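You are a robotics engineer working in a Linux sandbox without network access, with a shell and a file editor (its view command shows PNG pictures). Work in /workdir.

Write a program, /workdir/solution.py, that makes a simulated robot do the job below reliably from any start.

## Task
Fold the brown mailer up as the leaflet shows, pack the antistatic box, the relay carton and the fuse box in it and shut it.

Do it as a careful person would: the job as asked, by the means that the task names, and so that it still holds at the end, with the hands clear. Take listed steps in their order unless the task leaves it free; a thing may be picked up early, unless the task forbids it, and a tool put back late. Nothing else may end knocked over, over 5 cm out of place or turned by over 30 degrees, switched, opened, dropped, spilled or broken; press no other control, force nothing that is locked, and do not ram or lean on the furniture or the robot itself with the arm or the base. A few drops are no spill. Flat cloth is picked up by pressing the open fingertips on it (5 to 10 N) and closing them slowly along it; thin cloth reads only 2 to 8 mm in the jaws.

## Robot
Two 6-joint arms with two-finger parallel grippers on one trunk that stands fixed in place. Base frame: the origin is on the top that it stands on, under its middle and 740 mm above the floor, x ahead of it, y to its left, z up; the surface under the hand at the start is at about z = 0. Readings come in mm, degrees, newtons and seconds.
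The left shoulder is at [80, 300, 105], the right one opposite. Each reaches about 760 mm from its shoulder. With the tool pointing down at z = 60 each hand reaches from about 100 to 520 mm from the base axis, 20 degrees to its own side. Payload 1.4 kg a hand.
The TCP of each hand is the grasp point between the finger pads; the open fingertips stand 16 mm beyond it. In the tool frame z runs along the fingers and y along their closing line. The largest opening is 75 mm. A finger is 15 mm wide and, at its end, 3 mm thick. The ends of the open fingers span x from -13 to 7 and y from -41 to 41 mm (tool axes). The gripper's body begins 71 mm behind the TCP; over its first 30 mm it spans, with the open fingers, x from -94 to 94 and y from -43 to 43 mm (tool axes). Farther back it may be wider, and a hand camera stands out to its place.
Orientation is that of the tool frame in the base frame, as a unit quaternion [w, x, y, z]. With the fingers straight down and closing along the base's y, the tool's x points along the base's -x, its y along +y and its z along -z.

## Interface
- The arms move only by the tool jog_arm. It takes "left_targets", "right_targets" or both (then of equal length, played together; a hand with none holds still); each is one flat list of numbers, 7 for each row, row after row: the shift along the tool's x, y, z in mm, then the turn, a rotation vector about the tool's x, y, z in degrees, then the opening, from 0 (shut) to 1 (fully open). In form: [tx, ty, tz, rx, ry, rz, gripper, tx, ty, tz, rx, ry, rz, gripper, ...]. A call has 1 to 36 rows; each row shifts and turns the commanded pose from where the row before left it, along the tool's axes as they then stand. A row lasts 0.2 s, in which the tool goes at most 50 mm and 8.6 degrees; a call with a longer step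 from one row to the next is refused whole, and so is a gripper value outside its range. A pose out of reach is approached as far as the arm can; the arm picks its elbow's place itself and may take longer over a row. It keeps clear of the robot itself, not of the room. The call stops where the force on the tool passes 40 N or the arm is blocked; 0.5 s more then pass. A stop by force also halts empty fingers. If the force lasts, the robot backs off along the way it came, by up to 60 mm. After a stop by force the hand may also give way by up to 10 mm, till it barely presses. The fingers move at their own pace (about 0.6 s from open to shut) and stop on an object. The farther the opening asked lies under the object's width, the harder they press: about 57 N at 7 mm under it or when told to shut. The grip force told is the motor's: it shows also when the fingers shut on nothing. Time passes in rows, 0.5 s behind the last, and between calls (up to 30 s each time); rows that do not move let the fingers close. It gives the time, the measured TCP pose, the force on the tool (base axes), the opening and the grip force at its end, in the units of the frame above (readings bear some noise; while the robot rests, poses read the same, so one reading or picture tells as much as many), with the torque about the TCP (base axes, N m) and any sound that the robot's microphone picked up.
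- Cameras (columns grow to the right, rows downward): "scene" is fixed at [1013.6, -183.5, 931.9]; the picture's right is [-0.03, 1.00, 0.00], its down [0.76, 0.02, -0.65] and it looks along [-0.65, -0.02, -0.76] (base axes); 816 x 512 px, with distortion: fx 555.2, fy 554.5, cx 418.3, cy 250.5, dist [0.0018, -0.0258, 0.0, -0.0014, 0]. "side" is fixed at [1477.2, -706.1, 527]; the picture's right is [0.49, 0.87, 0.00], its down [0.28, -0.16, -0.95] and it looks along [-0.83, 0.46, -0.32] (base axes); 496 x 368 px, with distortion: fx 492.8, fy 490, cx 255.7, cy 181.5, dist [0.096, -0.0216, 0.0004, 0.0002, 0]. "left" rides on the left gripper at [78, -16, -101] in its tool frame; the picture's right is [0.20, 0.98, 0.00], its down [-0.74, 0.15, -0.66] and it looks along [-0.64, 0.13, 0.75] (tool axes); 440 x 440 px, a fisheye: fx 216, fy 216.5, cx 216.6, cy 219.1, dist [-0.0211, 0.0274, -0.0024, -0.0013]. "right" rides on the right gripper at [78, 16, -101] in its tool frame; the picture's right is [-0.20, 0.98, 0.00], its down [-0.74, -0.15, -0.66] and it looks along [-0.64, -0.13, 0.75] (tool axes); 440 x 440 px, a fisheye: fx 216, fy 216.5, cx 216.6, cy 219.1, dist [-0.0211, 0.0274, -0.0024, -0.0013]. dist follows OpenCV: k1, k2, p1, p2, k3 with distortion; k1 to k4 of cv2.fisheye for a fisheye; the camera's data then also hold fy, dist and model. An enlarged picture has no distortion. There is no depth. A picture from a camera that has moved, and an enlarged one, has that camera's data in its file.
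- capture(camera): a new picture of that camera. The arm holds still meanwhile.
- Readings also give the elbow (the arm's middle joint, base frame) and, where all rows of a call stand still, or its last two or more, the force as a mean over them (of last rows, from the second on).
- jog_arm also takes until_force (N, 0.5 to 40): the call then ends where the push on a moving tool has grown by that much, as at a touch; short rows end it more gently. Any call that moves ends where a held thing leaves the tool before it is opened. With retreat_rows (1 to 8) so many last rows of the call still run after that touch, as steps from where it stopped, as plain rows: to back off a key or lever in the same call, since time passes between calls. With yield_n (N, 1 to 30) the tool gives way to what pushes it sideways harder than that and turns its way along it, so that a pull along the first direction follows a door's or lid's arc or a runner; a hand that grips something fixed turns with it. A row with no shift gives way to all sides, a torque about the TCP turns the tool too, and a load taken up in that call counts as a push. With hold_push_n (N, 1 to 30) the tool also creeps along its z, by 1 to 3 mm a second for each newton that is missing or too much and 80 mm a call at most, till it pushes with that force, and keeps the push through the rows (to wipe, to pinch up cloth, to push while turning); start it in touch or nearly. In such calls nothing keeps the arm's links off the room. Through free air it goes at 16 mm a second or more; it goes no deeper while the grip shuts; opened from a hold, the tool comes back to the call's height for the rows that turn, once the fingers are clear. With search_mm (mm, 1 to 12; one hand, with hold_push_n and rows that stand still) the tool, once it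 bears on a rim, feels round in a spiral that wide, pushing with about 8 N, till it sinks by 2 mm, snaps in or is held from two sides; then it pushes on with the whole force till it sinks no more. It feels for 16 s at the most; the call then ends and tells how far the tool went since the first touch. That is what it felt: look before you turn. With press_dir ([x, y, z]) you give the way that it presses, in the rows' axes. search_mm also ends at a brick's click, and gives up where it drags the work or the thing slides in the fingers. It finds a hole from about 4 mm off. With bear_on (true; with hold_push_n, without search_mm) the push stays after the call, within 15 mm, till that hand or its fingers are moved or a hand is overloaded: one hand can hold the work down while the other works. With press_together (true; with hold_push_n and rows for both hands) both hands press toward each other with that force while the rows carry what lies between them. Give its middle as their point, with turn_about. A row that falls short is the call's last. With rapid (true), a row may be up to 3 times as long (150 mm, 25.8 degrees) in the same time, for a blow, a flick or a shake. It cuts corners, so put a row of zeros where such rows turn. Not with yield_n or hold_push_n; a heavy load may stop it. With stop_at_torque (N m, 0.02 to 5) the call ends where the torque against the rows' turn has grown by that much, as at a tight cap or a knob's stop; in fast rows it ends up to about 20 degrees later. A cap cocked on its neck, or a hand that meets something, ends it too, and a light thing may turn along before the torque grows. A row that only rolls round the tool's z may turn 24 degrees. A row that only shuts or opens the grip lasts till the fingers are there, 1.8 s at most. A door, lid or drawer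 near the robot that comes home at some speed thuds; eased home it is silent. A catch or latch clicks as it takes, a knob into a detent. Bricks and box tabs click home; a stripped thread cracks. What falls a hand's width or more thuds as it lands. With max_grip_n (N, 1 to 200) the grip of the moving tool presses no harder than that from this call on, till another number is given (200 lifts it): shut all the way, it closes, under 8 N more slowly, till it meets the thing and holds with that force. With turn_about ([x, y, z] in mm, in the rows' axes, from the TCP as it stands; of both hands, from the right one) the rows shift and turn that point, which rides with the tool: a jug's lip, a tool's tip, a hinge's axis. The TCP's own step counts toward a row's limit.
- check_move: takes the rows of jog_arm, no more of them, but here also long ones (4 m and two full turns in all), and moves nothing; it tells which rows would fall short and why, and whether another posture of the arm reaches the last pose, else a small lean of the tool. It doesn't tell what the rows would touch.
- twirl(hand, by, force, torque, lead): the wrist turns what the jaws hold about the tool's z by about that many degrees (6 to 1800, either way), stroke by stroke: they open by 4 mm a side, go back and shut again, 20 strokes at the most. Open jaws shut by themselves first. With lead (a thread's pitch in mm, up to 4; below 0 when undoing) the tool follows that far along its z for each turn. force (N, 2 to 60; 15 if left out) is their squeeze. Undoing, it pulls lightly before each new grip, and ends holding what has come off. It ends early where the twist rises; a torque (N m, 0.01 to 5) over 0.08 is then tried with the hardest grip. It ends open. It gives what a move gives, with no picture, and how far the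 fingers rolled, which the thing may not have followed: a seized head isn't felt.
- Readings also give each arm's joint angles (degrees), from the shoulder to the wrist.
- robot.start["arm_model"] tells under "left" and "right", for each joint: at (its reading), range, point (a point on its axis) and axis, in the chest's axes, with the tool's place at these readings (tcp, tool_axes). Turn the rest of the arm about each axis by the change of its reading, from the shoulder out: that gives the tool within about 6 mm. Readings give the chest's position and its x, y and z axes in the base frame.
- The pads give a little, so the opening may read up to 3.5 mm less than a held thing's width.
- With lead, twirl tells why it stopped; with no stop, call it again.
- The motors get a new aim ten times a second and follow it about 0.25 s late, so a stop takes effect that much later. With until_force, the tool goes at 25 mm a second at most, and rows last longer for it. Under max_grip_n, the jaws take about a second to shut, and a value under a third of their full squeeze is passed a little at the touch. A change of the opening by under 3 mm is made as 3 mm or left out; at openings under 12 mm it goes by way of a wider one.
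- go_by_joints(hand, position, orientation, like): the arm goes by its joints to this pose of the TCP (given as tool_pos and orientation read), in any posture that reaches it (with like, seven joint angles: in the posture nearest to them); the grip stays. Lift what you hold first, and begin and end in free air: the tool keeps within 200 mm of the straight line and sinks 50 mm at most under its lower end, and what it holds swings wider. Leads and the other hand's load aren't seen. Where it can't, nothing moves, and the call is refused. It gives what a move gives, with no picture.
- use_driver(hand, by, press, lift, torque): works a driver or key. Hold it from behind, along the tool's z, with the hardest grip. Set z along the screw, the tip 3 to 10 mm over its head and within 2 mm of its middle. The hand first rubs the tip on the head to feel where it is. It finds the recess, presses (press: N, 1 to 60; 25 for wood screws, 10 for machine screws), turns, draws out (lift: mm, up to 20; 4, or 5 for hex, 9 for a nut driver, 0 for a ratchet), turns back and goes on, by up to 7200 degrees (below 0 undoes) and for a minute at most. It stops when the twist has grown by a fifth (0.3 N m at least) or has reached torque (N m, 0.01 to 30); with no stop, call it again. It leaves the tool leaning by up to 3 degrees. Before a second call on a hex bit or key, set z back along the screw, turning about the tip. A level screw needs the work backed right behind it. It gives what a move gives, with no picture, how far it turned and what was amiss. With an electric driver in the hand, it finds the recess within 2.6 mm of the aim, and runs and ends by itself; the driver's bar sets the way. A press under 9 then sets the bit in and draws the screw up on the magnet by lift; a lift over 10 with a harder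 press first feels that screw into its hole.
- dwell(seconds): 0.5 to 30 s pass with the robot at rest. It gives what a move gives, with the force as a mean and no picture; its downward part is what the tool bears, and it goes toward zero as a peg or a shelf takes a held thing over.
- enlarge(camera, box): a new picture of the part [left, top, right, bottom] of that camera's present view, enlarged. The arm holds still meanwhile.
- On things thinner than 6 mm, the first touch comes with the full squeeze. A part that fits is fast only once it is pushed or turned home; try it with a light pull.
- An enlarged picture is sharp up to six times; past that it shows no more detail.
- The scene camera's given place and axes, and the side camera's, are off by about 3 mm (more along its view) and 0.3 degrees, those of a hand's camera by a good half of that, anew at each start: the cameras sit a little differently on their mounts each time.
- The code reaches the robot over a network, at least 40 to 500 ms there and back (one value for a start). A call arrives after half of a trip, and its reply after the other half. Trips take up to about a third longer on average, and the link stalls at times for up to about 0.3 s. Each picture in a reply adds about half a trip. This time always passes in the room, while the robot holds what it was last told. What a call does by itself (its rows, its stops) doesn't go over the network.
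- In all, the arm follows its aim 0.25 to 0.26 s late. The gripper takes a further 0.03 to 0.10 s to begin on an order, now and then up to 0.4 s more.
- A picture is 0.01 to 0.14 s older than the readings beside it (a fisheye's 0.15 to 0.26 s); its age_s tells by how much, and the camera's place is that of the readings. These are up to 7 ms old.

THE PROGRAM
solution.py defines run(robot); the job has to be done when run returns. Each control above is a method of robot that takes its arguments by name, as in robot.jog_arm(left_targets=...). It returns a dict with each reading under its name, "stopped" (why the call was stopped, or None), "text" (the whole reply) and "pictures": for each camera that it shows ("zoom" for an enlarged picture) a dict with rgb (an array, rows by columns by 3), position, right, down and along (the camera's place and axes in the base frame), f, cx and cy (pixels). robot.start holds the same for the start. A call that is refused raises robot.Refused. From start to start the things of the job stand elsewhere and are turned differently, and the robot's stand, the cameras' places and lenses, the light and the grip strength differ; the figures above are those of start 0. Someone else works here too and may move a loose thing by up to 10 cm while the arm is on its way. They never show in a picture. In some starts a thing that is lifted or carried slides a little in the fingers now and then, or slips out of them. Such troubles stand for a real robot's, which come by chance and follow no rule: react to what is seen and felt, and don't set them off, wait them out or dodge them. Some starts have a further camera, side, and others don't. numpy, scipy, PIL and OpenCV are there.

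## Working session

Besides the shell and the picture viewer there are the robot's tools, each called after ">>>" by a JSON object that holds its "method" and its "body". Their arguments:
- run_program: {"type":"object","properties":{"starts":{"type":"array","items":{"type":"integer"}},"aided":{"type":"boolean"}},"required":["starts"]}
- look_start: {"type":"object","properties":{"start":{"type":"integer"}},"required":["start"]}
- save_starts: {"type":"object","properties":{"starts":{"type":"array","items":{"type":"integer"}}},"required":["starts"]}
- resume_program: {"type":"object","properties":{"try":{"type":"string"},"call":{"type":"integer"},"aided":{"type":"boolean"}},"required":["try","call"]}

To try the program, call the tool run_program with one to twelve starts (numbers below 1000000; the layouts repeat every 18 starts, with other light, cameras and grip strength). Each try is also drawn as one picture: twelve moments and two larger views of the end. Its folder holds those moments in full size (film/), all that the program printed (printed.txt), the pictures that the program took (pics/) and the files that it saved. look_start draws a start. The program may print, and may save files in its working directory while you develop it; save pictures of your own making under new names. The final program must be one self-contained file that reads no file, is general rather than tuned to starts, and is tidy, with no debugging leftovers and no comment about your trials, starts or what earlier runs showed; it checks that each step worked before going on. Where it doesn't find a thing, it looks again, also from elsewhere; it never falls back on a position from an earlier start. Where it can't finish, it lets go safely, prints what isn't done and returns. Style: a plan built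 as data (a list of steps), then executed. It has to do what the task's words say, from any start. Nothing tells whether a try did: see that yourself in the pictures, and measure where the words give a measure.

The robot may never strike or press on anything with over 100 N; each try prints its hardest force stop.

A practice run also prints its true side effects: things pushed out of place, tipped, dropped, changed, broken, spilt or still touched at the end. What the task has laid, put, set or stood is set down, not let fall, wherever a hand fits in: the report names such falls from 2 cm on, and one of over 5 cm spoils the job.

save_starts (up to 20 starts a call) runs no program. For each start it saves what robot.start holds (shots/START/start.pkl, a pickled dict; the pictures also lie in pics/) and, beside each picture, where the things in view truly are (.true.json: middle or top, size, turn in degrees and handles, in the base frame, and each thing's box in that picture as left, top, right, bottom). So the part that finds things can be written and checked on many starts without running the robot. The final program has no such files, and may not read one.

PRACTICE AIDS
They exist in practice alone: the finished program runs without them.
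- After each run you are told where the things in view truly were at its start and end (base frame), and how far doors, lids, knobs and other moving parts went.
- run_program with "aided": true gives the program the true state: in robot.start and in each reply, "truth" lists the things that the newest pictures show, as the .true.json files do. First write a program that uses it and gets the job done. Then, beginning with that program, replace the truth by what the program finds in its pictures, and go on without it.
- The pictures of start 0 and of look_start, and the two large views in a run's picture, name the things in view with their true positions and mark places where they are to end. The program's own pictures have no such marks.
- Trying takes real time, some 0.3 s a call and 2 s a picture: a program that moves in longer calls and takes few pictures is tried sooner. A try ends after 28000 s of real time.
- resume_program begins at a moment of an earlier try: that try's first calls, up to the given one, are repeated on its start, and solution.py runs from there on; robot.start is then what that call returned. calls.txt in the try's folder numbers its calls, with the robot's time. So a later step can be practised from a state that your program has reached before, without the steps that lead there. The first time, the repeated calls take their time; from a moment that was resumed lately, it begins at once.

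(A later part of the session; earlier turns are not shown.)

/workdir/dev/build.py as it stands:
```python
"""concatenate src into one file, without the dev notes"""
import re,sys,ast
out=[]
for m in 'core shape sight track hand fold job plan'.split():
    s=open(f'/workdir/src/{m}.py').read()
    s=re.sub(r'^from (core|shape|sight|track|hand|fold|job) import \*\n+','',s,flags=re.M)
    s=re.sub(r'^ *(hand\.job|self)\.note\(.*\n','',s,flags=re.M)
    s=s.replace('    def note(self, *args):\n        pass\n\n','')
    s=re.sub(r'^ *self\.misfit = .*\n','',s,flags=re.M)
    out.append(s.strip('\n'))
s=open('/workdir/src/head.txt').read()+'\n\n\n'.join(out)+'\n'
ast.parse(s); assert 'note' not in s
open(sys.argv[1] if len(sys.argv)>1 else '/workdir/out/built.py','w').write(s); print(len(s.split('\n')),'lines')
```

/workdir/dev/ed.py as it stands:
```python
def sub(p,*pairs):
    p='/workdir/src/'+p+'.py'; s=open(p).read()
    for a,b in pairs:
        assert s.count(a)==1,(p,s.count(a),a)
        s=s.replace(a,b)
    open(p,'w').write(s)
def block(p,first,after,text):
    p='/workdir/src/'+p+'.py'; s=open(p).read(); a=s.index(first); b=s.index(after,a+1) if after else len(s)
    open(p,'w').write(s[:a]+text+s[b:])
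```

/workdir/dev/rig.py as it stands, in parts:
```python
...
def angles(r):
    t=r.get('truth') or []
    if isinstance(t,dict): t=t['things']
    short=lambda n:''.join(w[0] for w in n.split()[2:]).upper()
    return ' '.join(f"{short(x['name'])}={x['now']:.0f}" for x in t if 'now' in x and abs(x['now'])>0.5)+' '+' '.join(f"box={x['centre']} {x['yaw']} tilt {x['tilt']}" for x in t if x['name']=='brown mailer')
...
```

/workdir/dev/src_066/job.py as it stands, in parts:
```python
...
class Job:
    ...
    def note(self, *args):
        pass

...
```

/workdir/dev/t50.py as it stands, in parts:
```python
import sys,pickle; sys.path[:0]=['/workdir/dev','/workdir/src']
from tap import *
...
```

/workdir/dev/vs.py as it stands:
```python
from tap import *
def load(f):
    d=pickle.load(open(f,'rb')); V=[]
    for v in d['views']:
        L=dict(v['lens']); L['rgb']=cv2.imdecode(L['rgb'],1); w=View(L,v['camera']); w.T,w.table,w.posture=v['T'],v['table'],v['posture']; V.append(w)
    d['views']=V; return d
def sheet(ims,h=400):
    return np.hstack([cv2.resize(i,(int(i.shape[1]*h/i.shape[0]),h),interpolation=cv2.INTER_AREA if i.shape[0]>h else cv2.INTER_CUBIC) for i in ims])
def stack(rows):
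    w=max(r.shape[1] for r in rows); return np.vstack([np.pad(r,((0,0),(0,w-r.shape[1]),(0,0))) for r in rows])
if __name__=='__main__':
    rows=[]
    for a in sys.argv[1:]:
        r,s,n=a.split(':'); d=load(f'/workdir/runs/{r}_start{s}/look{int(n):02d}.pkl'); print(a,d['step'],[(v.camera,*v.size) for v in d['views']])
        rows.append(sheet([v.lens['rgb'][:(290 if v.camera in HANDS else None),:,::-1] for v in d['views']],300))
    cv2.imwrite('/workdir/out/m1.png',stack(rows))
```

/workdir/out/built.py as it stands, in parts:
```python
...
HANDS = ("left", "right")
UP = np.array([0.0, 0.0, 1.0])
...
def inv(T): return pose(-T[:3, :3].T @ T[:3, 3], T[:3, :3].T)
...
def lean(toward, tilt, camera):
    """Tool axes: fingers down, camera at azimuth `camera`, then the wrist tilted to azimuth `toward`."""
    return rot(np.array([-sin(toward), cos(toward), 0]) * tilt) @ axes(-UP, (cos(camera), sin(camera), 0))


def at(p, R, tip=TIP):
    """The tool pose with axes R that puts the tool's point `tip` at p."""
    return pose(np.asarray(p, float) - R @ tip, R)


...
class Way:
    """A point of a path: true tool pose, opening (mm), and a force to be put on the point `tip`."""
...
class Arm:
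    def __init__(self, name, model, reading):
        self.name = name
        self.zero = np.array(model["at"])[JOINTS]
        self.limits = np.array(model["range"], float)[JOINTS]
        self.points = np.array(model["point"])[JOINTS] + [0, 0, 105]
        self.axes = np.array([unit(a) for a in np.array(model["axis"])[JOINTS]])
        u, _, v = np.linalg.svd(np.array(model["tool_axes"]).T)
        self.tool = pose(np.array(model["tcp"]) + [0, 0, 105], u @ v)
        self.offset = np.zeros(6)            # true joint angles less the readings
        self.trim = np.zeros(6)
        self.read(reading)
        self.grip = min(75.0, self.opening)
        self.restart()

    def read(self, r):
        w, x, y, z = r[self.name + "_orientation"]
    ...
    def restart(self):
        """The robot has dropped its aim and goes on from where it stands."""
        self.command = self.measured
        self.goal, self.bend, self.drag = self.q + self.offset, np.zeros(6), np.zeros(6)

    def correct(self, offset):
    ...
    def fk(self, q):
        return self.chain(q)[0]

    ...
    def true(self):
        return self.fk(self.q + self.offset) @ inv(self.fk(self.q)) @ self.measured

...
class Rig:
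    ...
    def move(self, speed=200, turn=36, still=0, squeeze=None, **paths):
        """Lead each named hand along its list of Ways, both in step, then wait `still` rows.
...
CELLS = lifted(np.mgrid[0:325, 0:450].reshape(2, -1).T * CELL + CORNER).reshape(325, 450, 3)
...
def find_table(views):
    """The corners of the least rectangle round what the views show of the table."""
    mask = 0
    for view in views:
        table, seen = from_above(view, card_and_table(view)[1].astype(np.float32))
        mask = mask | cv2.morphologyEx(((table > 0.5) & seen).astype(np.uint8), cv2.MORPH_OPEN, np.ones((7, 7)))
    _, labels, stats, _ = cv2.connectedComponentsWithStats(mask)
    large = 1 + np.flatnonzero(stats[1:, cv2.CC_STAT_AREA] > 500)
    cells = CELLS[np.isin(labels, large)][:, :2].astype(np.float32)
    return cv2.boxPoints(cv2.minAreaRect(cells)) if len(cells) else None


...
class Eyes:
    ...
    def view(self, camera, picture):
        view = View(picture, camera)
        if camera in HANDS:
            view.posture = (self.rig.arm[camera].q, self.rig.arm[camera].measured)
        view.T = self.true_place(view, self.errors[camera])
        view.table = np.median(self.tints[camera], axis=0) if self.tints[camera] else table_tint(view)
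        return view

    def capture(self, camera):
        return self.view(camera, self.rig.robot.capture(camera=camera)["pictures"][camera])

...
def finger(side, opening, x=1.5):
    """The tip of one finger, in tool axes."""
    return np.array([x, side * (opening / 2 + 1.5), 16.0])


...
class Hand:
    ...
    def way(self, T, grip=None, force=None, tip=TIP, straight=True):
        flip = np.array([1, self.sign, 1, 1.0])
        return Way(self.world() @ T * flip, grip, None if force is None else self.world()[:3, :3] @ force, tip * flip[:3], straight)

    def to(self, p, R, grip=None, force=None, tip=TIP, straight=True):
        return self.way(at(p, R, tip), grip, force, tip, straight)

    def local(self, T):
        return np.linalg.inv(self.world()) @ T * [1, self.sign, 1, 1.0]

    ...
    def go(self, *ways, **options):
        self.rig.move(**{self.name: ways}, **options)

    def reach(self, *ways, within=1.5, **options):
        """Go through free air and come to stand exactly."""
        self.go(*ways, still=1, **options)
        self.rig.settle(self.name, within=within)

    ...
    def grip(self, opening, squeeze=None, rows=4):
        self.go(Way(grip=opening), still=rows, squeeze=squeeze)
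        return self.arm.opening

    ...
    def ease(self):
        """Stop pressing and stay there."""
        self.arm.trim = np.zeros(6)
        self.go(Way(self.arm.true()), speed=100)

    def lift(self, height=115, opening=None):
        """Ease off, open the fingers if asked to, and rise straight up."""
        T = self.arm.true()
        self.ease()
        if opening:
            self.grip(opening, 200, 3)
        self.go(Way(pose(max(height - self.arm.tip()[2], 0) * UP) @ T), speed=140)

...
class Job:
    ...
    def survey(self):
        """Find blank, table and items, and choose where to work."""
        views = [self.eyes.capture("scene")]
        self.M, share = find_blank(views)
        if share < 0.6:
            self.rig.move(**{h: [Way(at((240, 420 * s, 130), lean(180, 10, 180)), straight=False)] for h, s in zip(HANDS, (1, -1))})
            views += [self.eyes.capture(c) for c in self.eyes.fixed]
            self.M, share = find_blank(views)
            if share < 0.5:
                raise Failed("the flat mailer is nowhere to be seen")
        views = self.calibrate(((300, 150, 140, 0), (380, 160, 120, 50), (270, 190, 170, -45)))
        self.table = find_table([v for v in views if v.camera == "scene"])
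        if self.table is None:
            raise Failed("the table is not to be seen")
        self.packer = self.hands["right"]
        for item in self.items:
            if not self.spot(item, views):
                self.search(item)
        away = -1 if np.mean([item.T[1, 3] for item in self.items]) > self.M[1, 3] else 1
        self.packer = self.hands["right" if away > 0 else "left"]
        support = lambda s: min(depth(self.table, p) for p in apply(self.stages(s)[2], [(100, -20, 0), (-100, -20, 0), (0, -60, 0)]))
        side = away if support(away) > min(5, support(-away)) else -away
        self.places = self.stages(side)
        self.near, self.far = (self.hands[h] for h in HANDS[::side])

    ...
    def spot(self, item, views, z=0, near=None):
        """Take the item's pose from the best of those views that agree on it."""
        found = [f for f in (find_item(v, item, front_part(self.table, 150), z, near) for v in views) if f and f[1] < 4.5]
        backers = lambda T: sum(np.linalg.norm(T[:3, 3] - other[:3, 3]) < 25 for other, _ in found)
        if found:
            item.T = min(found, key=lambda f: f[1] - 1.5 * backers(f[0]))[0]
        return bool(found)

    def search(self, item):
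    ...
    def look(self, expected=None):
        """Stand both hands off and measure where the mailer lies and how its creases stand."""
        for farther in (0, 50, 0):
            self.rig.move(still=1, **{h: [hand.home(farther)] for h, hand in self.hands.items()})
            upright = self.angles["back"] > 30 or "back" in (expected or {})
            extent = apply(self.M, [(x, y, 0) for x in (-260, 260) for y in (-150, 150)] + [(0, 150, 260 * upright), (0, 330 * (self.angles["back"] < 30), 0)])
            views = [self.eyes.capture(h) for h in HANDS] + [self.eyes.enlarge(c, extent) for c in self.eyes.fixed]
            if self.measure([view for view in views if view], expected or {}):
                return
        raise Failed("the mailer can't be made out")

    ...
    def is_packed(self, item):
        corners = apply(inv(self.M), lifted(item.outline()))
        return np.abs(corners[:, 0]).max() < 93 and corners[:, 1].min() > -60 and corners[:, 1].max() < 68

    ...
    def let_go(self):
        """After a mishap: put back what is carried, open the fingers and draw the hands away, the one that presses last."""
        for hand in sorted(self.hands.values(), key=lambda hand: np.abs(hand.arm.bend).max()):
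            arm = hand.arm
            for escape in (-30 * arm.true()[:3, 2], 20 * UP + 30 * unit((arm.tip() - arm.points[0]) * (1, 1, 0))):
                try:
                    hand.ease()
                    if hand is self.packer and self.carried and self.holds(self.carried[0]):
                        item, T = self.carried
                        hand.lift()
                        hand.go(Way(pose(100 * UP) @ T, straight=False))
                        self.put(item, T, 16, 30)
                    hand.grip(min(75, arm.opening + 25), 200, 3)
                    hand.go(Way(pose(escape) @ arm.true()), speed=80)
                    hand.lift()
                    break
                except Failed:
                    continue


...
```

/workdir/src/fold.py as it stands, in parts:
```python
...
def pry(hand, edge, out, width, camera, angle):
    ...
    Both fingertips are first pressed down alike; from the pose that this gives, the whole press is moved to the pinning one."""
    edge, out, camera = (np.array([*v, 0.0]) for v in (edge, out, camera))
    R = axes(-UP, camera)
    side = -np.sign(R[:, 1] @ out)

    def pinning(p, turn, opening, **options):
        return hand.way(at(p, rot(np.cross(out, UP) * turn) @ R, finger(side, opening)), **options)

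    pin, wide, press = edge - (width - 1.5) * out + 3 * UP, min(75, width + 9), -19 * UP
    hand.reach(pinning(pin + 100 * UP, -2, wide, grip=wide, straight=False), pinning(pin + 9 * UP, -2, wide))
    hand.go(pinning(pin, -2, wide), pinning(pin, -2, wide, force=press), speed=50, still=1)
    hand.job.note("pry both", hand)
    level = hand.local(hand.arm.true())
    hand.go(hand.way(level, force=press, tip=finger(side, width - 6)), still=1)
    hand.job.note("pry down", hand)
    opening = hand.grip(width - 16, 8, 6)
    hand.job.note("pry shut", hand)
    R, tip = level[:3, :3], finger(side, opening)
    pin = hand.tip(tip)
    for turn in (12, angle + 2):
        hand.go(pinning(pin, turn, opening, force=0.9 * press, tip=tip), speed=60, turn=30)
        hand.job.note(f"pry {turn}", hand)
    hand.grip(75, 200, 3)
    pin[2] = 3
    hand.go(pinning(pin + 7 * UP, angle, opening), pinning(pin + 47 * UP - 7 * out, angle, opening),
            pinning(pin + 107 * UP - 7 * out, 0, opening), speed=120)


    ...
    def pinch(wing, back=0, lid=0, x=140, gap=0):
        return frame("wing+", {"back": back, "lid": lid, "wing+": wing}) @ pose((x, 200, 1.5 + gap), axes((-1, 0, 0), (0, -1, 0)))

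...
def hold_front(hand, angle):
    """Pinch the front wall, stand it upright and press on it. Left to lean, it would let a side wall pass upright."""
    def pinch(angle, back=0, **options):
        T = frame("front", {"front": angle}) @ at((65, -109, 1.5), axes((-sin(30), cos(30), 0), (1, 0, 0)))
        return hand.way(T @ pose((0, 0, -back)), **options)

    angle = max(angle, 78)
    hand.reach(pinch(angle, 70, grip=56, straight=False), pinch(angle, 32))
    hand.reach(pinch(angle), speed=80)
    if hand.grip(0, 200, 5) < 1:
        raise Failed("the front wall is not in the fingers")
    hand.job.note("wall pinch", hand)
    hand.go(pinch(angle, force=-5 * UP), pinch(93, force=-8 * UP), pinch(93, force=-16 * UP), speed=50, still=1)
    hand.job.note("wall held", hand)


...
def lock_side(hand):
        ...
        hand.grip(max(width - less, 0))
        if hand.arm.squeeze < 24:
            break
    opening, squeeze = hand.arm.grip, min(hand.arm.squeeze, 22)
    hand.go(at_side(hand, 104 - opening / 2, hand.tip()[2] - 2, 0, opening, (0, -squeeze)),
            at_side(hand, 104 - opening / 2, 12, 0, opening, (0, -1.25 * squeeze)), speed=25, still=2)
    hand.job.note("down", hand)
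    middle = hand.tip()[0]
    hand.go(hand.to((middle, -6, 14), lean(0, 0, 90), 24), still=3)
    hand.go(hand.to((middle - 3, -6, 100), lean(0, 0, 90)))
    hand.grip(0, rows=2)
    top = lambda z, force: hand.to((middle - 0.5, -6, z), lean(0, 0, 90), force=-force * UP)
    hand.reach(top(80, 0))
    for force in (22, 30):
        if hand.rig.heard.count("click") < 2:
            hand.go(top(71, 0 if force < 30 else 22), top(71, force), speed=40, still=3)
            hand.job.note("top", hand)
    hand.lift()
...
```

View /workdir/out/m1.png

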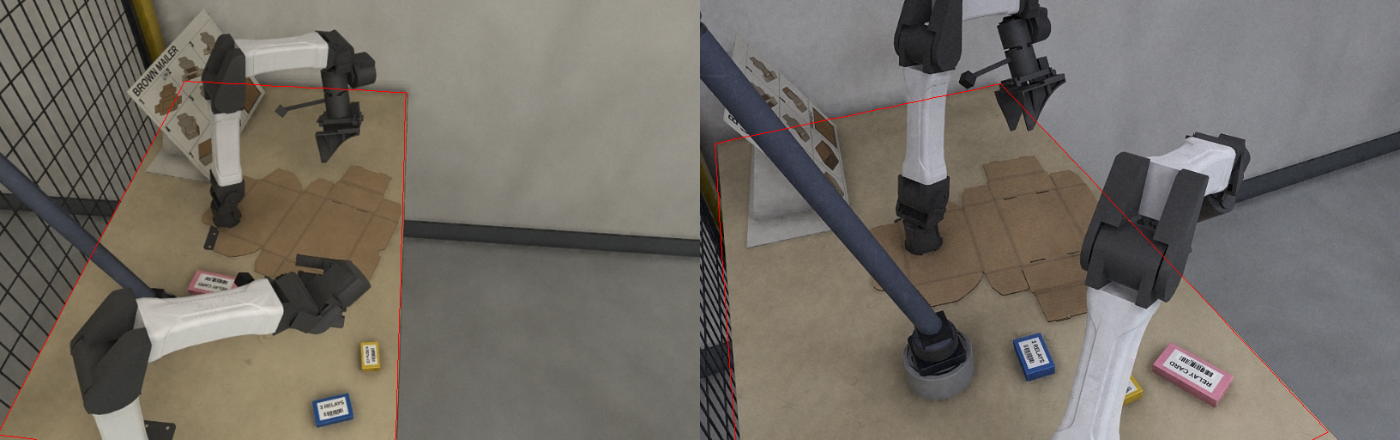

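```bash
cd /workdir; export OMP_NUM_THREADS=1 OPENBLAS_NUM_THREADS=1; cat src/head.txt; cat > /tmp/e1.py <<'E'
import sys; sys.path.insert(0,'/workdir/dev')
from ed import *
sub('fold',("pinch(93, force=-8 * UP), pinch(93, force=-16 * UP)","pinch(89.5, force=-8 * UP), pinch(89.5, force=-16 * UP)"),
 ("    hand.go(hand.to((middle, -6, 14), lean(0, 0, 90), 24), still=3)\n","    hand.ease()\n    hand.go(hand.to((middle, -6, 14), lean(0, 0, 90), 24), still=3)\n"))
block('fold','    pin, wide, press = edge','    pin[2] = 3\n','''    pin, wide, press = edge - (width - 0.5) * out + 3 * UP, min(75, width + 9), -20 * UP
    hand.go(pinning(pin + 100 * UP, -2, wide, grip=wide, straight=False))
    for tries_left in (2, 1, 0):
        hand.reach(pinning(pin + 9 * UP, -2, wide, grip=wide))
        hand.go(pinning(pin, -2, wide), pinning(pin, -2, wide, force=press), speed=50, still=1)
        level = hand.local(hand.arm.true())
        hand.go(hand.way(level, force=press, tip=finger(side, width - 6)), still=1)
        hand.job.note("pry down", hand)
        landed, opening = hand.tip(finger(side, hand.arm.opening)), hand.grip(width - 16, 11, 6)
        hand.job.note("pry shut", hand)
        amiss = opening + 3 - width          # how far from its place the pinning fingertip stands
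        if abs(amiss) < width / 60 + 100 / width or not tries_left:
            break
        dragged = hand.tip(finger(side, hand.grip(min(opening + 4, 75)))) - landed
        pin += out * (dragged @ out + np.clip(amiss, -5, 3))
        hand.lift(12)
    R, tip = level[:3, :3], finger(side, opening)
    pin = hand.tip(tip)
    for turn in (12, angle + 2):
        hand.go(pinning(pin, turn, opening, force=0.9 * press, tip=tip), speed=60, turn=30)
        hand.job.note(f"pry {turn}", hand)
    hand.go(pinning(pin, angle + 2, opening, grip=min(opening + 4, 75), force=0.2 * press, tip=tip), still=1)
    hand.grip(75, 200, 3)
''')
sub('fold',("if abs(amiss) < width / 60 + 100 / width or not tries_left:","if abs(amiss) < 2.7 or not tries_left:"))
sub('core',("        self.grip = min(75.0, self.opening)\n        self.restart()\n","        self.grip = min(75.0, self.opening)\n        self.restart()\n        self.adrift = False\n"),
 ("        self.command = self.measured\n        self.goal, self.bend, self.drag = self.q + self.offset, np.zeros(6), np.zeros(6)\n",
  "        self.command, self.adrift = self.measured, True\n        self.goal, self.bend, self.drag = self.q + self.offset, np.zeros(6), np.zeros(6)\n\n"
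  "    def recover(self):\n        \"\"\"At rest in free air: after a stop, learn from where the arm stands what the robot now aims at.\"\"\"\n"
  "        if self.adrift:\n            self.command = self.fk(self.q + self.drag) @ inv(self.fk(self.q)) @ self.measured\n            self.trim, self.adrift = np.zeros(6), False\n"))
sub('job',("            upright = self.angles[\"back\"] > 30","            for arm in self.rig.arm.values():\n                arm.recover()\n            upright = self.angles[\"back\"] > 30"),
 ("        self.table = find_table([v for v in views if v.camera == \"scene\"])\n",
  "        self.rig.move(still=1, **{h: [Way(at((310, 320 * s, 150), lean(180, 5, 180)), straight=False)] for h, s in zip(HANDS, (1, -1))})\n"
  "        ends = [self.eyes.capture(c) for c in (*HANDS, \"scene\")]\n"
  "        self.table = find_table([v for v in views if v.camera == \"scene\"] + ends)\n"),
 ("if not self.spot(item, views):\n                self.search(item)\n        away","if not self.spot(item, views + ends):\n                self.search(item)\n        away"),
 ("np.abs(corners[:, 0]).max() < 93 and corners[:, 1].min() > -60 and corners[:, 1].max() < 68","np.abs(corners[:, 0]).max() < 99 and corners[:, 1].min() > -64 and corners[:, 1].max() < 70"))
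sub('sight',("        mask = mask | cv2.morphologyEx(((table > 0.5) & seen).astype(np.uint8), cv2.MORPH_OPEN, np.ones((7, 7)))\n",
 "        table = cv2.morphologyEx(((table > 0.5) & seen).astype(np.uint8), cv2.MORPH_OPEN, np.ones((7, 7)))\n"
 "        if view.camera in HANDS:             # trusted only close by\n"
 "            table = cv2.erode(table, np.ones((5, 5))) * (np.linalg.norm((CELLS - view.T[:3, 3])[..., :2], axis=-1) < 300)\n"
 "        mask = mask | table\n"))
E
python3 /tmp/e1.py && python3 dev/build.py && sed -n 1,20p dev/t21.py
```

```text
"""Fold the flat mailer into a box, pack three things in it and shut it.

The cameras and the arms' true joint angles are calibrated on the flat blank. A plan of steps is then carried out;
after each step the mailer's pose and creases are measured again, and a step that hasn't worked is repeated.
Lengths are in mm, angles in degrees, forces in newtons.
"""
1856 lines
"""offline test of the tracker: t21.py RUN:START[:N,N] ..."""
from vs import *
def overlay(v,T,M,A,z=2):
    im=cv2.resize(v.lens['rgb'][...,::-1].copy(),None,fx=z,fy=z,interpolation=cv2.INTER_CUBIC)
    c=Contour(v,inv(M)@T,frames(A),MOVES['base'])
    for p,o in zip(v.project(c.points,c.T),c.support()): cv2.circle(im,tuple(int(x) for x in (p+.5)*z-.5),1,(0,0,255) if o<-.2 else (0,255,0) if o>.3 else (255,255,0),-1)
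    return im
_c={}
def job_of(r,s,d):
    k=(r,s,1 if d['step'].startswith(('slide the blank','set the')) else 3)
    if k not in _c:
        _c.clear(); fs=sorted(glob.glob(f'/workdir/runs/{r}_start{s}/step*.pkl')); f=f'/workdir/runs/{r}_start{s}/step{k[2]:02d}.pkl'
        _c[k]=pickle.load(open(f if f in fs else fs[0],'rb')); _c[k].eyes.sightings=[]
    return _c[k]
if __name__=='__main__':
  rows=[]; quiet='q' in sys.argv; noside='n' in sys.argv; chain='c' in sys.argv
  for a in [a for a in sys.argv[1:] if ':' in a]:
    r,s,*ns=a.split(':'); last=None
    for f in sorted(glob.glob(f'/workdir/runs/{r}_start{s}/look*.pkl')):
        n=int(f[-6:-4])
```

```bash
cd /workdir; export OMP_NUM_THREADS=1 OPENBLAS_NUM_THREADS=1; (timeout 500 python3 dev/sim.py 1 0 99 2>&1 | cut -c1-150 | tail -70)
```

```text
  [272 front ear 163] l FREE off 5deg 0mm q=[-11.  22.  76.  86.  45. -11.]
16 pry up a side panel t=545
  [297 pry 42] l FREE off 5deg 0mm q=[-11.  22.  76.  86.  45. -11.]
17 stand a side panel up t=582
  [306 raise 55] l  card(-8, finger/inner+)@3/3
  [307 raise 75] l  card(-4, finger/inner+)@1/3
  [308 raise 95] l  card(-5, finger/inner+)@3/8
  [311 raise 95] l FREE off 5deg 0mm q=[-11.  22.  76.  86.  45. -11.]
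18 roll a side wall over and lock it t=609
  [315 ] l  card(-13, rail/inner+)@11/12
  [318 over 76] l  card(-1, cam/wing+)@2/2
  [319 over 69] l  card(-1, cam/wing+)@2/2
  [320 over 58] l  card(-2, cam/wing+)@2/2
  [321 over 45] l  card(-6, cam/lid)@5/5
  [322 in] l  card(-7, finger/fear+)@1/5
  [323 in] l  card(-8, finger/fear+)@1/4
  [324 shut] l  card(-4, cam/wing+)@1/5
  [325 shut] l  card(-8, finger/front)@13/14
  [326 down] l  card(-8, finger/front)@1/2
  [327 down] l  card(-7, cam/lid)@1/4
  [328 down] l  card(-1, cam/wing+)@1/3
  [338 top] l FREE off 5deg 0mm q=[-11.  22.  76.  86.  45. -11.]
19 pack the antistatic box t=657
  [354 ] l FREE off 5deg 0mm q=[-11.  22.  76.  86.  45. -11.]
20 pack the relay carton t=685
  [370 ] l FREE off 5deg 0mm q=[-11.  22.  76.  86.  45. -11.]
21 pack the fuse box t=715
  [386 ] l FREE off 5deg 0mm q=[-11.  22.  76.  86.  45. -11.]
22 crease the tuck flap t=745
  [397 tuck 115] r  off 8deg 1mm q=[  4. -22. 141. -11.  11.  26.]
  [400 tuck 115] l FREE off 5deg 0mm q=[-11.  22.  76.  86.  45. -11.]
23 crease a lid wing t=777
  [410 start] l  card(-1, finger/wing+)@3/3
  [413 wing 105] l  card(-8, finger/wing+)@4/4
  [414 wing 135] l  card(-8, finger/wing+)@1/1
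  [415 wing 135] l  card(-8, finger/wing+)@1/6
  [416 pinch] l  card(-8, finger/wing+)@1/4
  [417 pinch] l  card(-5, finger/wing+)@1/9 off 9deg 1mm q=[ -17.  -16.  131.   76.   25. -116.]
  [420 pinch] l FREE off 5deg 0mm q=[-11.  22.  76.  86.  45. -11.]
24 crease a lid wing t=821
  [433 wing 105] r  card(-8, finger/wing-)@4/4
  [434 wing 135] r  card(-8, finger/wing-)@1/1
  [435 wing 135] r  card(-8, finger/wing-)@1/6
  [436 pinch] r  card(-8, finger/wing-)@1/4
  [437 pinch] r  card(-4, finger/wing-)@1/9
  [440 pinch] l FREE off 5deg 0mm q=[-11.  22.  76.  86.  45. -11.]
25 tuck the lid in t=865
  [445 rim] r  card(-6, finger/tuck)@4/4
  [446 rim] r  card(-12, finger/lid)@4/4
  [447 rim] r  card(-13, rail/tuck)@1/3
  [448 lid] r  card(-13, rail/tuck)@1/3
  [449 fold 57] r  card(-13, rail/tuck)@1/4
  [450 fold 72] r  card(-13, rail/tuck)@1/3
  [451 fold 87] r  card(-13, rail/tuck)@1/3
  [452 fold 102] r  card(-13, rail/tuck)@1/3
  [453 fold 117] r  card(-7, rail/tuck)@1/2
  [455 lid 26] r  card(-12, finger/tuck)@1/4
  [456 lid 35] r  card(-12, finger/tuck)@3/3
  [458 lid 43] r  card(-11, finger/tuck)@1/3
  [459 lid 52] r  card(-11, rail/tuck)@3/3
  [460 lid 61] r  card(-11, rail/tuck)@3/3
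  [461 lid 70] r  card(-8, finger/tuck)@1/4
  [462 open 38] r  card(-3, finger/tuck)@1/4
  [464 open 70] r  card(-2, finger/lid)@3/4
  [465 down 90] r  card(-6, finger/lid)@3/3
  [466 down 80] r  card(-7, finger/lid)@1/2
  [467 down 71] r  card(-7, finger/lid)@1/5
  [468 down 71] r  card(-7, finger/lid)@1/4
  [470 down 71] l FREE off 5deg 0mm q=[-11.  22.  76.  86.  45. -11.]
26 press the lid home t=916
```

```bash
cd /workdir; rm -rf dev/src_067; cp -r src dev/src_067
```

```text
(no output)
```

>>> {"method": "run_program", "body": {"starts": [42,43,44,45,46,47,48,49,50,51,52,53], "aided": true}}

```text
start 42: the program ran to its end; ended at 1662 s after 910 calls; force stops 0; side effects: none; picture: runs/067_start42/film.png
truly, at the start (base frame, mm): brown mailer middle [278.0, 157.0, 2.0], turned 114.0 degrees; antistatic box middle [199.0, -180.0, 9.0], turned -79.0 degrees; brown mailer inside top [274.0, 156.0, 3.0], turned 114.0 degrees; relay carton middle [355.0, -259.0, 9.0], turned 39.0 degrees; fuse box middle [290.0, -140.0, 9.0], turned 115.0 degrees; brown mailer right front ear middle [315.0, 321.0, 2.0], turned to -0.0 degrees (shut 90.0, open 0.0); brown mailer front wall middle [370.0, 198.0, 2.0], turned to 0.0 degrees (shut 90.0, open 0.0); brown mailer right outer wall middle [221.0, 288.0, 2.0], turned to 0.0 degrees (shut 90.0, open 0.0); brown mailer right wall top middle [206.0, 322.0, 2.0], turned to 0.0 degrees (shut 90.0, open 0.0); brown mailer right inner wall middle [191.0, 356.0, 2.0], turned to 0.0 degrees (shut 90.0, open 0.0); brown mailer left front ear middle [423.0, 73.0, 2.0], turned to -0.0 degrees (shut 90.0, open 0.0); brown mailer left inner wall middle [364.0, -41.0, 2.0], turned to 0.0 degrees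 (shut 90.0, open 0.0); brown mailer right back ear middle [133.0, 242.0, 2.0], turned to 0.0 degrees (shut 90.0, open 0.0); brown mailer left outer wall middle [335.0, 27.0, 2.0], turned to 0.0 degrees (shut 90.0, open 0.0); brown mailer back wall middle [185.0, 117.0, 2.0], turned to -0.0 degrees (shut 90.0, open 0.0); brown mailer left wall top middle [349.0, -7.0, 2.0], turned to 0.0 degrees (shut 90.0, open 0.0)
truly, at the end (base frame, mm): brown mailer middle [377.0, 11.0, 2.0], turned 89.0 degrees; antistatic box middle [345.0, -20.0, 12.0], turned -95.0 degrees; brown mailer inside top [373.0, 11.0, 3.0], turned 89.0 degrees; relay carton middle [407.0, 56.0, 12.0], turned 90.0 degrees; fuse box middle [408.0, -37.0, 12.0], turned -93.0 degrees; brown mailer right lid wing middle [383.0, 107.0, 85.0], turned to 92.2 degrees (shut 90.0, open 0.0); brown mailer right wall top middle [380.0, 116.0, 69.0], turned to 94.2 degrees (shut 90.0, open 0.0); brown mailer left lid wing middle [379.0, -86.0, 85.0], turned to 91.5 degrees (shut 90.0, open 0.0); brown mailer left wall top middle [375.0, -94.0, 70.0], turned to 88.0 degrees (shut 90.0, open 0.0); brown mailer right outer wall middle [380.0, 119.0, 36.0], turned to 89.6 degrees (shut 90.0, open 0.0); brown mailer right front ear middle [416.0, 115.0, 34.0], turned to 89.6 degrees (shut 90.0, open 0.0); brown mailer left outer wall middle [375.0, -98.0, 36.0], turned to 89.6 degrees (shut 90.0, open 0.0); brown mailer right inner wall middle [380.0, 112.0, 36.0], turned to 85.2 degrees (shut 90.0, open 0.0); brown mailer left front ear middle [411.0, -95.0, 34.0], turned to 89.6 degrees (shut 90.0, open 0.0); brown mailer left inner wall middle [375.0, -91.0, 36.0], turned to 91.4 degrees (shut 90.0, open 0.0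); brown mailer right back ear middle [344.0, 117.0, 34.0], turned to 89.6 degrees (shut 90.0, open 0.0)
truly, parts that move: brown mailer right front ear turns from 90 (shut) to 0 (open) degrees: -0 at the start, -18.4 to 150.6 on the way, 89.6 at the end; brown mailer front wall turns from 90 (shut) to 0 (open) degrees: 0 at the start, 0 to 143.3 on the way, 90.8 at the end; brown mailer right outer wall turns from 90 (shut) to 0 (open) degrees: 0 at the start, -1.9 to 90.4 on the way, 89.6 at the end; brown mailer right wall top turns from 90 (shut) to 0 (open) degrees: 0 at the start, -1.1 to 98.3 on the way, 94.2 at the end; brown mailer right inner wall turns from 90 (shut) to 0 (open) degrees: 0 at the start, 0 to 113 on the way, 85.2 at the end; brown mailer left front ear turns from 90 (shut) to 0 (open) degrees: -0 at the start, -18.4 to 166.1 on the way, 89.6 at the end; brown mailer left inner wall turns from 90 (shut) to 0 (open) degrees: 0 at the start, 0 to 115.6 on the way, 91.4 at the end; brown mailer right back ear turns from 90 (shut) to 0 (open) degrees: 0 at the start, -72.1 to 167.4 on the way, 89.6 at the end

start 43: the program ran to its end; ended at 1482 s after 927 calls; force stops 0; side effects: none; picture: runs/067_start43/film.png
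truly, at the start (base frame, mm): brown mailer middle [257.0, 270.0, 2.0], turned 100.0 degrees; antistatic box middle [412.0, -245.0, 9.0], turned -63.0 degrees; brown mailer inside top [253.0, 269.0, 3.0], turned 100.0 degrees; relay carton middle [153.0, 25.0, 9.0], turned 96.0 degrees; fuse box middle [302.0, -254.0, 9.0], turned 50.0 degrees; brown mailer front wall middle [355.0, 288.0, 2.0], turned to 0.0 degrees (shut 90.0, open 0.0); brown mailer right front ear middle [330.0, 420.0, 2.0], turned to -0.0 degrees (shut 90.0, open 0.0); brown mailer left front ear middle [378.0, 155.0, 2.0], turned to -0.0 degrees (shut 90.0, open 0.0); brown mailer right outer wall middle [231.0, 410.0, 2.0], turned to 0.0 degrees (shut 90.0, open 0.0); brown mailer left outer wall middle [282.0, 130.0, 2.0], turned to 0.0 degrees (shut 90.0, open 0.0); brown mailer right wall top middle [225.0, 447.0, 2.0], turned to 0.0 degrees (shut 90.0, open 0.0); brown mailer left wall top middle [289.0, 93.0, 2.0], turned to 0.0 degrees (shut 90.0, open 0.0); brown mailer back wall middle [158.0, 252.0, 2.0], turned to -0.0 degrees (shut 90.0, open 0.0); brown mailer right inner wall middle [218.0, 483.0, 2.0], turned to 0.0 degrees (shut 90.0, open 0.0); brown mailer left inner wall middle [295.0, 57.0, 2.0], turned to 0.0 degrees (shut 90.0, open 0.0); brown mailer right back ear middle [135.0, 385.0, 2.0], turned to 0.0 degrees (shut 90.0, open 0.0)
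truly, at the end (base frame, mm): brown mailer middle [389.0, 17.0, 2.0], turned 92.0 degrees; antistatic box middle [354.0, -14.0, 12.0], turned 91.0 degrees; brown mailer inside top [385.0, 17.0, 3.0], turned 92.0 degrees; relay carton middle [410.0, 62.0, 12.0], turned 90.0 degrees; fuse box middle [413.0, -31.0, 12.0], turned 90.0 degrees; brown mailer left lid wing middle [396.0, -80.0, 85.0], turned to 88.9 degrees (shut 90.0, open 0.0); brown mailer right lid wing middle [390.0, 114.0, 85.0], turned to 91.7 degrees (shut 90.0, open 0.0); brown mailer left wall top middle [392.0, -88.0, 69.0], turned to 91.2 degrees (shut 90.0, open 0.0); brown mailer right wall top middle [386.0, 122.0, 69.0], turned to 94.0 degrees (shut 90.0, open 0.0); brown mailer left outer wall middle [392.0, -91.0, 36.0], turned to 89.6 degrees (shut 90.0, open 0.0); brown mailer right outer wall middle [386.0, 126.0, 36.0], turned to 89.6 degrees (shut 90.0, open 0.0); brown mailer right front ear middle [422.0, 123.0, 34.0], turned to 89.6 degrees (shut 90.0, open 0.0); brown mailer left inner wall middle [392.0, -84.0, 36.0], turned to 88.2 degrees (shut 90.0, open 0.0); brown mailer left front ear middle [428.0, -87.0, 34.0], turned to 89.6 degrees (shut 90.0, open 0.0); brown mailer right inner wall middle [386.0, 119.0, 36.0], turned to 85.3 degrees (shut 90.0, open 0.0); brown mailer left back ear middle [356.0, -89.0, 34.0], turned to 89.6 degrees (shut 90.0, open 0.0)
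truly, parts that move: brown mailer front wall turns from 90 (shut) to 0 (open) degrees: 0 at the start, 0 to 142.3 on the way, 90.9 at the end; brown mailer right front ear turns from 90 (shut) to 0 (open) degrees: -0 at the start, -16 to 153.6 on the way, 89.6 at the end; brown mailer left front ear turns from 90 (shut) to 0 (open) degrees: -0 at the start, -16 to 154.4 on the way, 89.6 at the end; brown mailer right outer wall turns from 90 (shut) to 0 (open) degrees: 0 at the start, -5 to 90.4 on the way, 89.6 at the end; brown mailer left outer wall turns from 90 (shut) to 0 (open) degrees: 0 at the start, -0.4 to 90.4 on the way, 89.6 at the end; brown mailer right wall top turns from 90 (shut) to 0 (open) degrees: 0 at the start, -1.3 to 98.3 on the way, 94 at the end; brown mailer left wall top turns from 90 (shut) to 0 (open) degrees: 0 at the start, -2.7 to 94.1 on the way, 91.2 at the end; brown mailer back wall turns from 90 (shut) to 0 (open) degrees: -0 at the start, -0.1 to 91.1 on the way, 89.6 at the end

start 44: the program ran to its end; ended at 1152 s after 692 calls; force stops 1, the hardest at 40 N; side effects: none; picture: runs/067_start44/film.png
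truly, at the start (base frame, mm): brown mailer middle [223.0, 63.0, 2.0], turned 151.0 degrees; antistatic box middle [576.0, -244.0, 9.0], turned 97.0 degrees; brown mailer inside top [221.0, 60.0, 3.0], turned 151.0 degrees; relay carton middle [347.0, -275.0, 9.0], turned 178.0 degrees; fuse box middle [465.0, -422.0, 9.0], turned 119.0 degrees; brown mailer front wall middle [271.0, 151.0, 2.0], turned to 0.0 degrees (shut 90.0, open 0.0); brown mailer left lid wing middle [233.0, -172.0, 2.0], turned to 0.0 degrees (shut 90.0, open 0.0); brown mailer left front ear middle [389.0, 85.0, 2.0], turned to -0.0 degrees (shut 90.0, open 0.0); brown mailer left back ear middle [293.0, -89.0, 2.0], turned to 0.0 degrees (shut 90.0, open 0.0); brown mailer right front ear middle [153.0, 215.0, 2.0], turned to -0.0 degrees (shut 90.0, open 0.0); brown mailer left inner wall middle [412.0, -42.0, 2.0], turned to 0.0 degrees (shut 90.0, open 0.0); brown mailer left wall top middle [380.0, -24.0, 2.0], turned to 0.0 degrees (shut 90.0, open 0.0); brown mailer left outer wall middle [347.0, -6.0, 2.0], turned to 0.0 degrees (shut 90.0, open 0.0); brown mailer lid middle [126.0, -112.0, 2.0], turned to -0.0 degrees (shut 90.0, open 0.0); brown mailer tuck flap middle [80.0, -195.0, 2.0], turned to -0.0 degrees (shut 90.0, open 0.0); brown mailer right outer wall middle [98.0, 132.0, 2.0], turned to 0.0 degrees (shut 90.0, open 0.0)
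truly, at the end (base frame, mm): brown mailer middle [392.0, -20.0, 2.0], turned 84.0 degrees; antistatic box middle [361.0, -54.0, 12.0], turned -99.0 degrees; fuse box middle [421.0, -67.0, 12.0], turned -94.0 degrees; brown mailer left lid wing middle [385.0, -115.0, 87.0], turned to 93.1 degrees (shut 90.0, open 0.0); brown mailer right lid wing middle [406.0, 75.0, 87.0], turned to 93.9 degrees (shut 90.0, open 0.0); brown mailer left wall top middle [381.0, -124.0, 69.0], turned to 93.9 degrees (shut 90.0, open 0.0); brown mailer right wall top middle [403.0, 85.0, 69.0], turned to 92.9 degrees (shut 90.0, open 0.0); brown mailer left outer wall middle [381.0, -128.0, 36.0], turned to 89.6 degrees (shut 90.0, open 0.0); brown mailer left front ear middle [417.0, -128.0, 34.0], turned to 89.6 degrees (shut 90.0, open 0.0); brown mailer right outer wall middle [404.0, 88.0, 36.0], turned to 89.6 degrees (shut 90.0, open 0.0); brown mailer right inner wall middle [403.0, 81.0, 36.0], turned to 86.5 degrees (shut 90.0, open 0.0); brown mailer tuck flap middle [462.0, -27.0, 138.0], turned to 49.0 degrees (shut 90.0, open 0.0); brown mailer lid middle [380.0, -18.0, 107.0], turned to 53.4 degrees (shut 90.0, open 0.0); brown mailer front wall middle [458.0, -27.0, 35.0], turned to 90.2 degrees (shut 90.0, open 0.0); brown mailer back wall middle [327.0, -13.0, 36.0], turned to 91.0 degrees (shut 90.0, open 0.0)
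truly, parts that move: brown mailer front wall turns from 90 (shut) to 0 (open) degrees: 0 at the start, 0 to 148.1 on the way, 90.2 at the end; brown mailer left lid wing turns from 90 (shut) to 0 (open) degrees: 0 at the start, -0.5 to 168 on the way, 93.1 at the end; brown mailer left front ear turns from 90 (shut) to 0 (open) degrees: -0 at the start, -31.1 to 150.3 on the way, 89.6 at the end; brown mailer left back ear turns from 90 (shut) to 0 (open) degrees: 0 at the start, -76.6 to 161.1 on the way, 89.6 at the end; brown mailer right front ear turns from 90 (shut) to 0 (open) degrees: -0 at the start, -31.1 to 160 on the way, 89.6 at the end; brown mailer left inner wall turns from 90 (shut) to 0 (open) degrees: 0 at the start, 0 to 112.9 on the way, 85.4 at the end; brown mailer left wall top turns from 90 (shut) to 0 (open) degrees: 0 at the start, -1.8 to 98.6 on the way, 93.9 at the end; brown mailer left outer wall turns from 90 (shut) to 0 (open) degrees: 0 at the start, -3.2 to 90.4 on the way, 89.6 at the end

start 45: the program ran to its end; ended at 907 s after 549 calls; force stops 2, the hardest at 40 N; side effects: none; picture: runs/067_start45/film.png
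truly, at the start (base frame, mm): brown mailer middle [282.0, 44.0, 2.0], turned 131.0 degrees; antistatic box middle [542.0, -207.0, 9.0], turned -95.0 degrees; brown mailer inside top [279.0, 42.0, 3.0], turned 131.0 degrees; relay carton middle [662.0, -416.0, 9.0], turned 52.0 degrees; fuse box middle [406.0, -393.0, 9.0], turned 75.0 degrees; brown mailer right front ear middle [269.0, 211.0, 2.0], turned to -0.0 degrees (shut 90.0, open 0.0); brown mailer left inner wall middle [424.0, -120.0, 2.0], turned to 0.0 degrees (shut 90.0, open 0.0); brown mailer front wall middle [358.0, 110.0, 2.0], turned to 0.0 degrees (shut 90.0, open 0.0); brown mailer left back ear middle [296.0, -123.0, 2.0], turned to 0.0 degrees (shut 90.0, open 0.0); brown mailer left wall top middle [400.0, -92.0, 2.0], turned to 0.0 degrees (shut 90.0, open 0.0); brown mailer left lid wing middle [211.0, -180.0, 2.0], turned to 0.0 degrees (shut 90.0, open 0.0); brown mailer left outer wall middle [376.0, -64.0, 2.0], turned to 0.0 degrees (shut 90.0, open 0.0); brown mailer right outer wall middle [189.0, 152.0, 2.0], turned to 0.0 degrees (shut 90.0, open 0.0); brown mailer right wall top middle [165.0, 180.0, 2.0], turned to 0.0 degrees (shut 90.0, open 0.0); brown mailer right inner wall middle [141.0, 208.0, 2.0], turned to 0.0 degrees (shut 90.0, open 0.0); brown mailer left front ear middle [446.0, 7.0, 2.0], turned to -0.0 degrees (shut 90.0, open 0.0)
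truly, at the end (base frame, mm): brown mailer middle [367.0, -41.0, 2.0], turned 89.0 degrees; antistatic box middle [341.0, -77.0, 12.0], turned -91.0 degrees; brown mailer inside top [363.0, -41.0, 3.0], turned 89.0 degrees; relay carton middle [662.0, -416.0, 9.0], turned 52.0 degrees; fuse box middle [406.0, -393.0, 9.0], turned 75.0 degrees; brown mailer right wall top middle [369.0, 64.0, 70.0], turned to 80.1 degrees (shut 90.0, open 0.0); brown mailer right lid wing middle [280.0, 83.0, 132.0], turned to 6.0 degrees (shut 90.0, open 0.0); brown mailer left lid wing middle [274.0, -162.0, 131.0], turned to 0.0 degrees (shut 90.0, open 0.0); brown mailer left wall top middle [365.0, -146.0, 70.0], turned to 80.6 degrees (shut 90.0, open 0.0); brown mailer right outer wall middle [369.0, 67.0, 36.0], turned to 89.7 degrees (shut 90.0, open 0.0); brown mailer right front ear middle [406.0, 64.0, 35.0], turned to 89.6 degrees (shut 90.0, open 0.0); brown mailer left outer wall middle [365.0, -150.0, 36.0], turned to 89.7 degrees (shut 90.0, open 0.0); brown mailer right inner wall middle [369.0, 60.0, 37.0], turned to 99.2 degrees (shut 90.0, open 0.0); brown mailer left front ear middle [402.0, -147.0, 35.0], turned to 89.6 degrees (shut 90.0, open 0.0); brown mailer left inner wall middle [366.0, -142.0, 37.0], turned to 98.8 degrees (shut 90.0, open 0.0); brown mailer right back ear middle [332.0, 65.0, 35.0], turned to 89.6 degrees (shut 90.0, open 0.0)
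truly, parts that move: brown mailer right front ear turns from 90 (shut) to 0 (open) degrees: -0 at the start, -71.5 to 151.2 on the way, 89.6 at the end; brown mailer left inner wall turns from 90 (shut) to 0 (open) degrees: 0 at the start, 0 to 116.9 on the way, 98.8 at the end; brown mailer front wall turns from 90 (shut) to 0 (open) degrees: 0 at the start, 0 to 159.4 on the way, 89.2 at the end; brown mailer left back ear turns from 90 (shut) to 0 (open) degrees: 0 at the start, -74.4 to 169.3 on the way, 89.6 at the end; brown mailer left wall top turns from 90 (shut) to 0 (open) degrees: 0 at the start, -0.8 to 99.5 on the way, 80.6 at the end; brown mailer left lid wing turns from 90 (shut) to 0 (open) degrees: 0 at the start, 0 to 0.1 on the way, 0 at the end; brown mailer left outer wall turns from 90 (shut) to 0 (open) degrees: 0 at the start, -3.2 to 90.4 on the way, 89.7 at the end; brown mailer right outer wall turns from 90 (shut) to 0 (open) degrees: 0 at the start, 0 to 90.5 on the way, 89.7 at the end

start 46: the program ran to its end; ended at 1234 s after 682 calls; force stops 0; side effects: none; picture: runs/067_start46/film.png
truly, at the start (base frame, mm): brown mailer middle [416.0, 293.0, 2.0], turned 112.0 degrees; antistatic box middle [242.0, -125.0, 9.0], turned -152.0 degrees; brown mailer inside top [412.0, 292.0, 3.0], turned 112.0 degrees; relay carton middle [389.0, -13.0, 9.0], turned 56.0 degrees; fuse box middle [422.0, -124.0, 9.0], turned -157.0 degrees; brown mailer back wall middle [323.0, 256.0, 2.0], turned to -0.0 degrees (shut 90.0, open 0.0); brown mailer front wall middle [509.0, 330.0, 2.0], turned to 0.0 degrees (shut 90.0, open 0.0); brown mailer right outer wall middle [364.0, 425.0, 2.0], turned to 0.0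 degrees (shut 90.0, open 0.0); brown mailer right back ear middle [274.0, 382.0, 2.0], turned to 0.0 degrees (shut 90.0, open 0.0); brown mailer left outer wall middle [469.0, 161.0, 2.0], turned to 0.0 degrees (shut 90.0, open 0.0); brown mailer left back ear middle [374.0, 131.0, 2.0], turned to 0.0 degrees (shut 90.0, open 0.0); brown mailer right wall top middle [350.0, 460.0, 2.0], turned to 0.0 degrees (shut 90.0, open 0.0); brown mailer right front ear middle [459.0, 455.0, 2.0], turned to -0.0 degrees (shut 90.0, open 0.0); brown mailer lid middle [231.0, 220.0, 2.0], turned to -0.0 degrees (shut 90.0, open 0.0); brown mailer left front ear middle [558.0, 204.0, 2.0], turned to -0.0 degrees (shut 90.0, open 0.0); brown mailer left wall top middle [482.0, 126.0, 2.0], turned to 0.0 degrees (shut 90.0, open 0.0)
truly, at the end (base frame, mm): brown mailer middle [349.0, 38.0, 2.0], turned 92.0 degrees; antistatic box middle [321.0, 3.0, 12.0], turned -88.0 degrees; fuse box middle [384.0, -1.0, 12.0], turned -89.0 degrees; brown mailer right wall top middle [345.0, 143.0, 69.0], turned to 94.0 degrees (shut 90.0, open 0.0); brown mailer left wall top middle [353.0, -67.0, 69.0], turned to 92.3 degrees (shut 90.0, open 0.0); brown mailer right outer wall middle [345.0, 147.0, 36.0], turned to 89.6 degrees (shut 90.0, open 0.0); brown mailer right lid wing middle [345.0, 134.0, 42.0], turned to 93.0 degrees (shut 90.0, open 0.0); brown mailer right inner wall middle [345.0, 140.0, 36.0], turned to 85.3 degrees (shut 90.0, open 0.0); brown mailer left outer wall middle [353.0, -70.0, 36.0], turned to 89.6 degrees (shut 90.0, open 0.0); brown mailer left front ear middle [390.0, -65.0, 35.0], turned to 89.6 degrees (shut 90.0, open 0.0); brown mailer left lid wing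 middle [352.0, -58.0, 42.0], turned to 92.1 degrees (shut 90.0, open 0.0); brown mailer left inner wall middle [353.0, -63.0, 36.0], turned to 87.1 degrees (shut 90.0, open 0.0); brown mailer lid middle [349.0, 38.0, 67.0], turned to 90.9 degrees (shut 90.0, open 0.0); brown mailer front wall middle [416.0, 41.0, 35.0], turned to 89.2 degrees (shut 90.0, open 0.0); brown mailer tuck flap middle [413.0, 41.0, 34.0], turned to 88.7 degrees (shut 90.0, open 0.0); brown mailer back wall middle [283.0, 36.0, 36.0], turned to 91.1 degrees (shut 90.0, open 0.0)
truly, parts that move: brown mailer back wall turns from 90 (shut) to 0 (open) degrees: -0 at the start, -0.1 to 91.1 on the way, 91.1 at the end; brown mailer front wall turns from 90 (shut) to 0 (open) degrees: 0 at the start, 0 to 148.3 on the way, 89.2 at the end; brown mailer right outer wall turns from 90 (shut) to 0 (open) degrees: 0 at the start, -1.7 to 90.4 on the way, 89.6 at the end; brown mailer right back ear turns from 90 (shut) to 0 (open) degrees: 0 at the start, -74.5 to 168.5 on the way, 89.6 at the end; brown mailer left outer wall turns from 90 (shut) to 0 (open) degrees: 0 at the start, -0.1 to 90.5 on the way, 89.6 at the end; brown mailer left back ear turns from 90 (shut) to 0 (open) degrees: 0 at the start, -40.7 to 172 on the way, 89.6 at the end; brown mailer right wall top turns from 90 (shut) to 0 (open) degrees: 0 at the start, -1.1 to 99.3 on the way, 94 at the end; brown mailer right front ear turns from 90 (shut) to 0 (open) degrees: -0 at the start, -31.8 to 152.4 on the way, 89.6 at the end

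start 47: the program ran to its end; ended at 1237 s after 668 calls; force stops 0; side effects: none; picture: runs/067_start47/film.png
truly, at the start (base frame, mm): brown mailer middle [226.0, 36.0, 2.0], turned 128.0 degrees; antistatic box middle [261.0, -257.0, 9.0], turned -96.0 degrees; brown mailer inside top [223.0, 33.0, 3.0], turned 128.0 degrees; relay carton middle [509.0, -117.0, 9.0], turned -80.0 degrees; fuse box middle [600.0, -184.0, 9.0], turned -46.0 degrees; brown mailer left inner wall middle [360.0, -135.0, 2.0], turned to 0.0 degrees (shut 90.0, open 0.0); brown mailer right front ear middle [221.0, 203.0, 2.0], turned to -0.0 degrees (shut 90.0, open 0.0); brown mailer left wall top middle [337.0, -106.0, 2.0], turned to 0.0 degrees (shut 90.0, open 0.0); brown mailer front wall middle [305.0, 98.0, 2.0], turned to 0.0 degrees (shut 90.0, open 0.0); brown mailer left back ear middle [231.0, -132.0, 2.0], turned to 0.0 degrees (shut 90.0, open 0.0); brown mailer left outer wall middle [314.0, -76.0, 2.0], turned to 0.0 degrees (shut 90.0, open 0.0); brown mailer left lid wing middle [144.0, -184.0, 2.0], turned to 0.0 degrees (shut 90.0, open 0.0); brown mailer left front ear middle [388.0, -9.0, 2.0], turned to -0.0 degrees (shut 90.0, open 0.0); brown mailer right outer wall middle [139.0, 148.0, 2.0], turned to 0.0 degrees (shut 90.0, open 0.0); brown mailer right wall top middle [115.0, 178.0, 2.0], turned to 0.0 degrees (shut 90.0, open 0.0); brown mailer right inner wall middle [93.0, 207.0, 2.0], turned to 0.0 degrees (shut 90.0, open 0.0)
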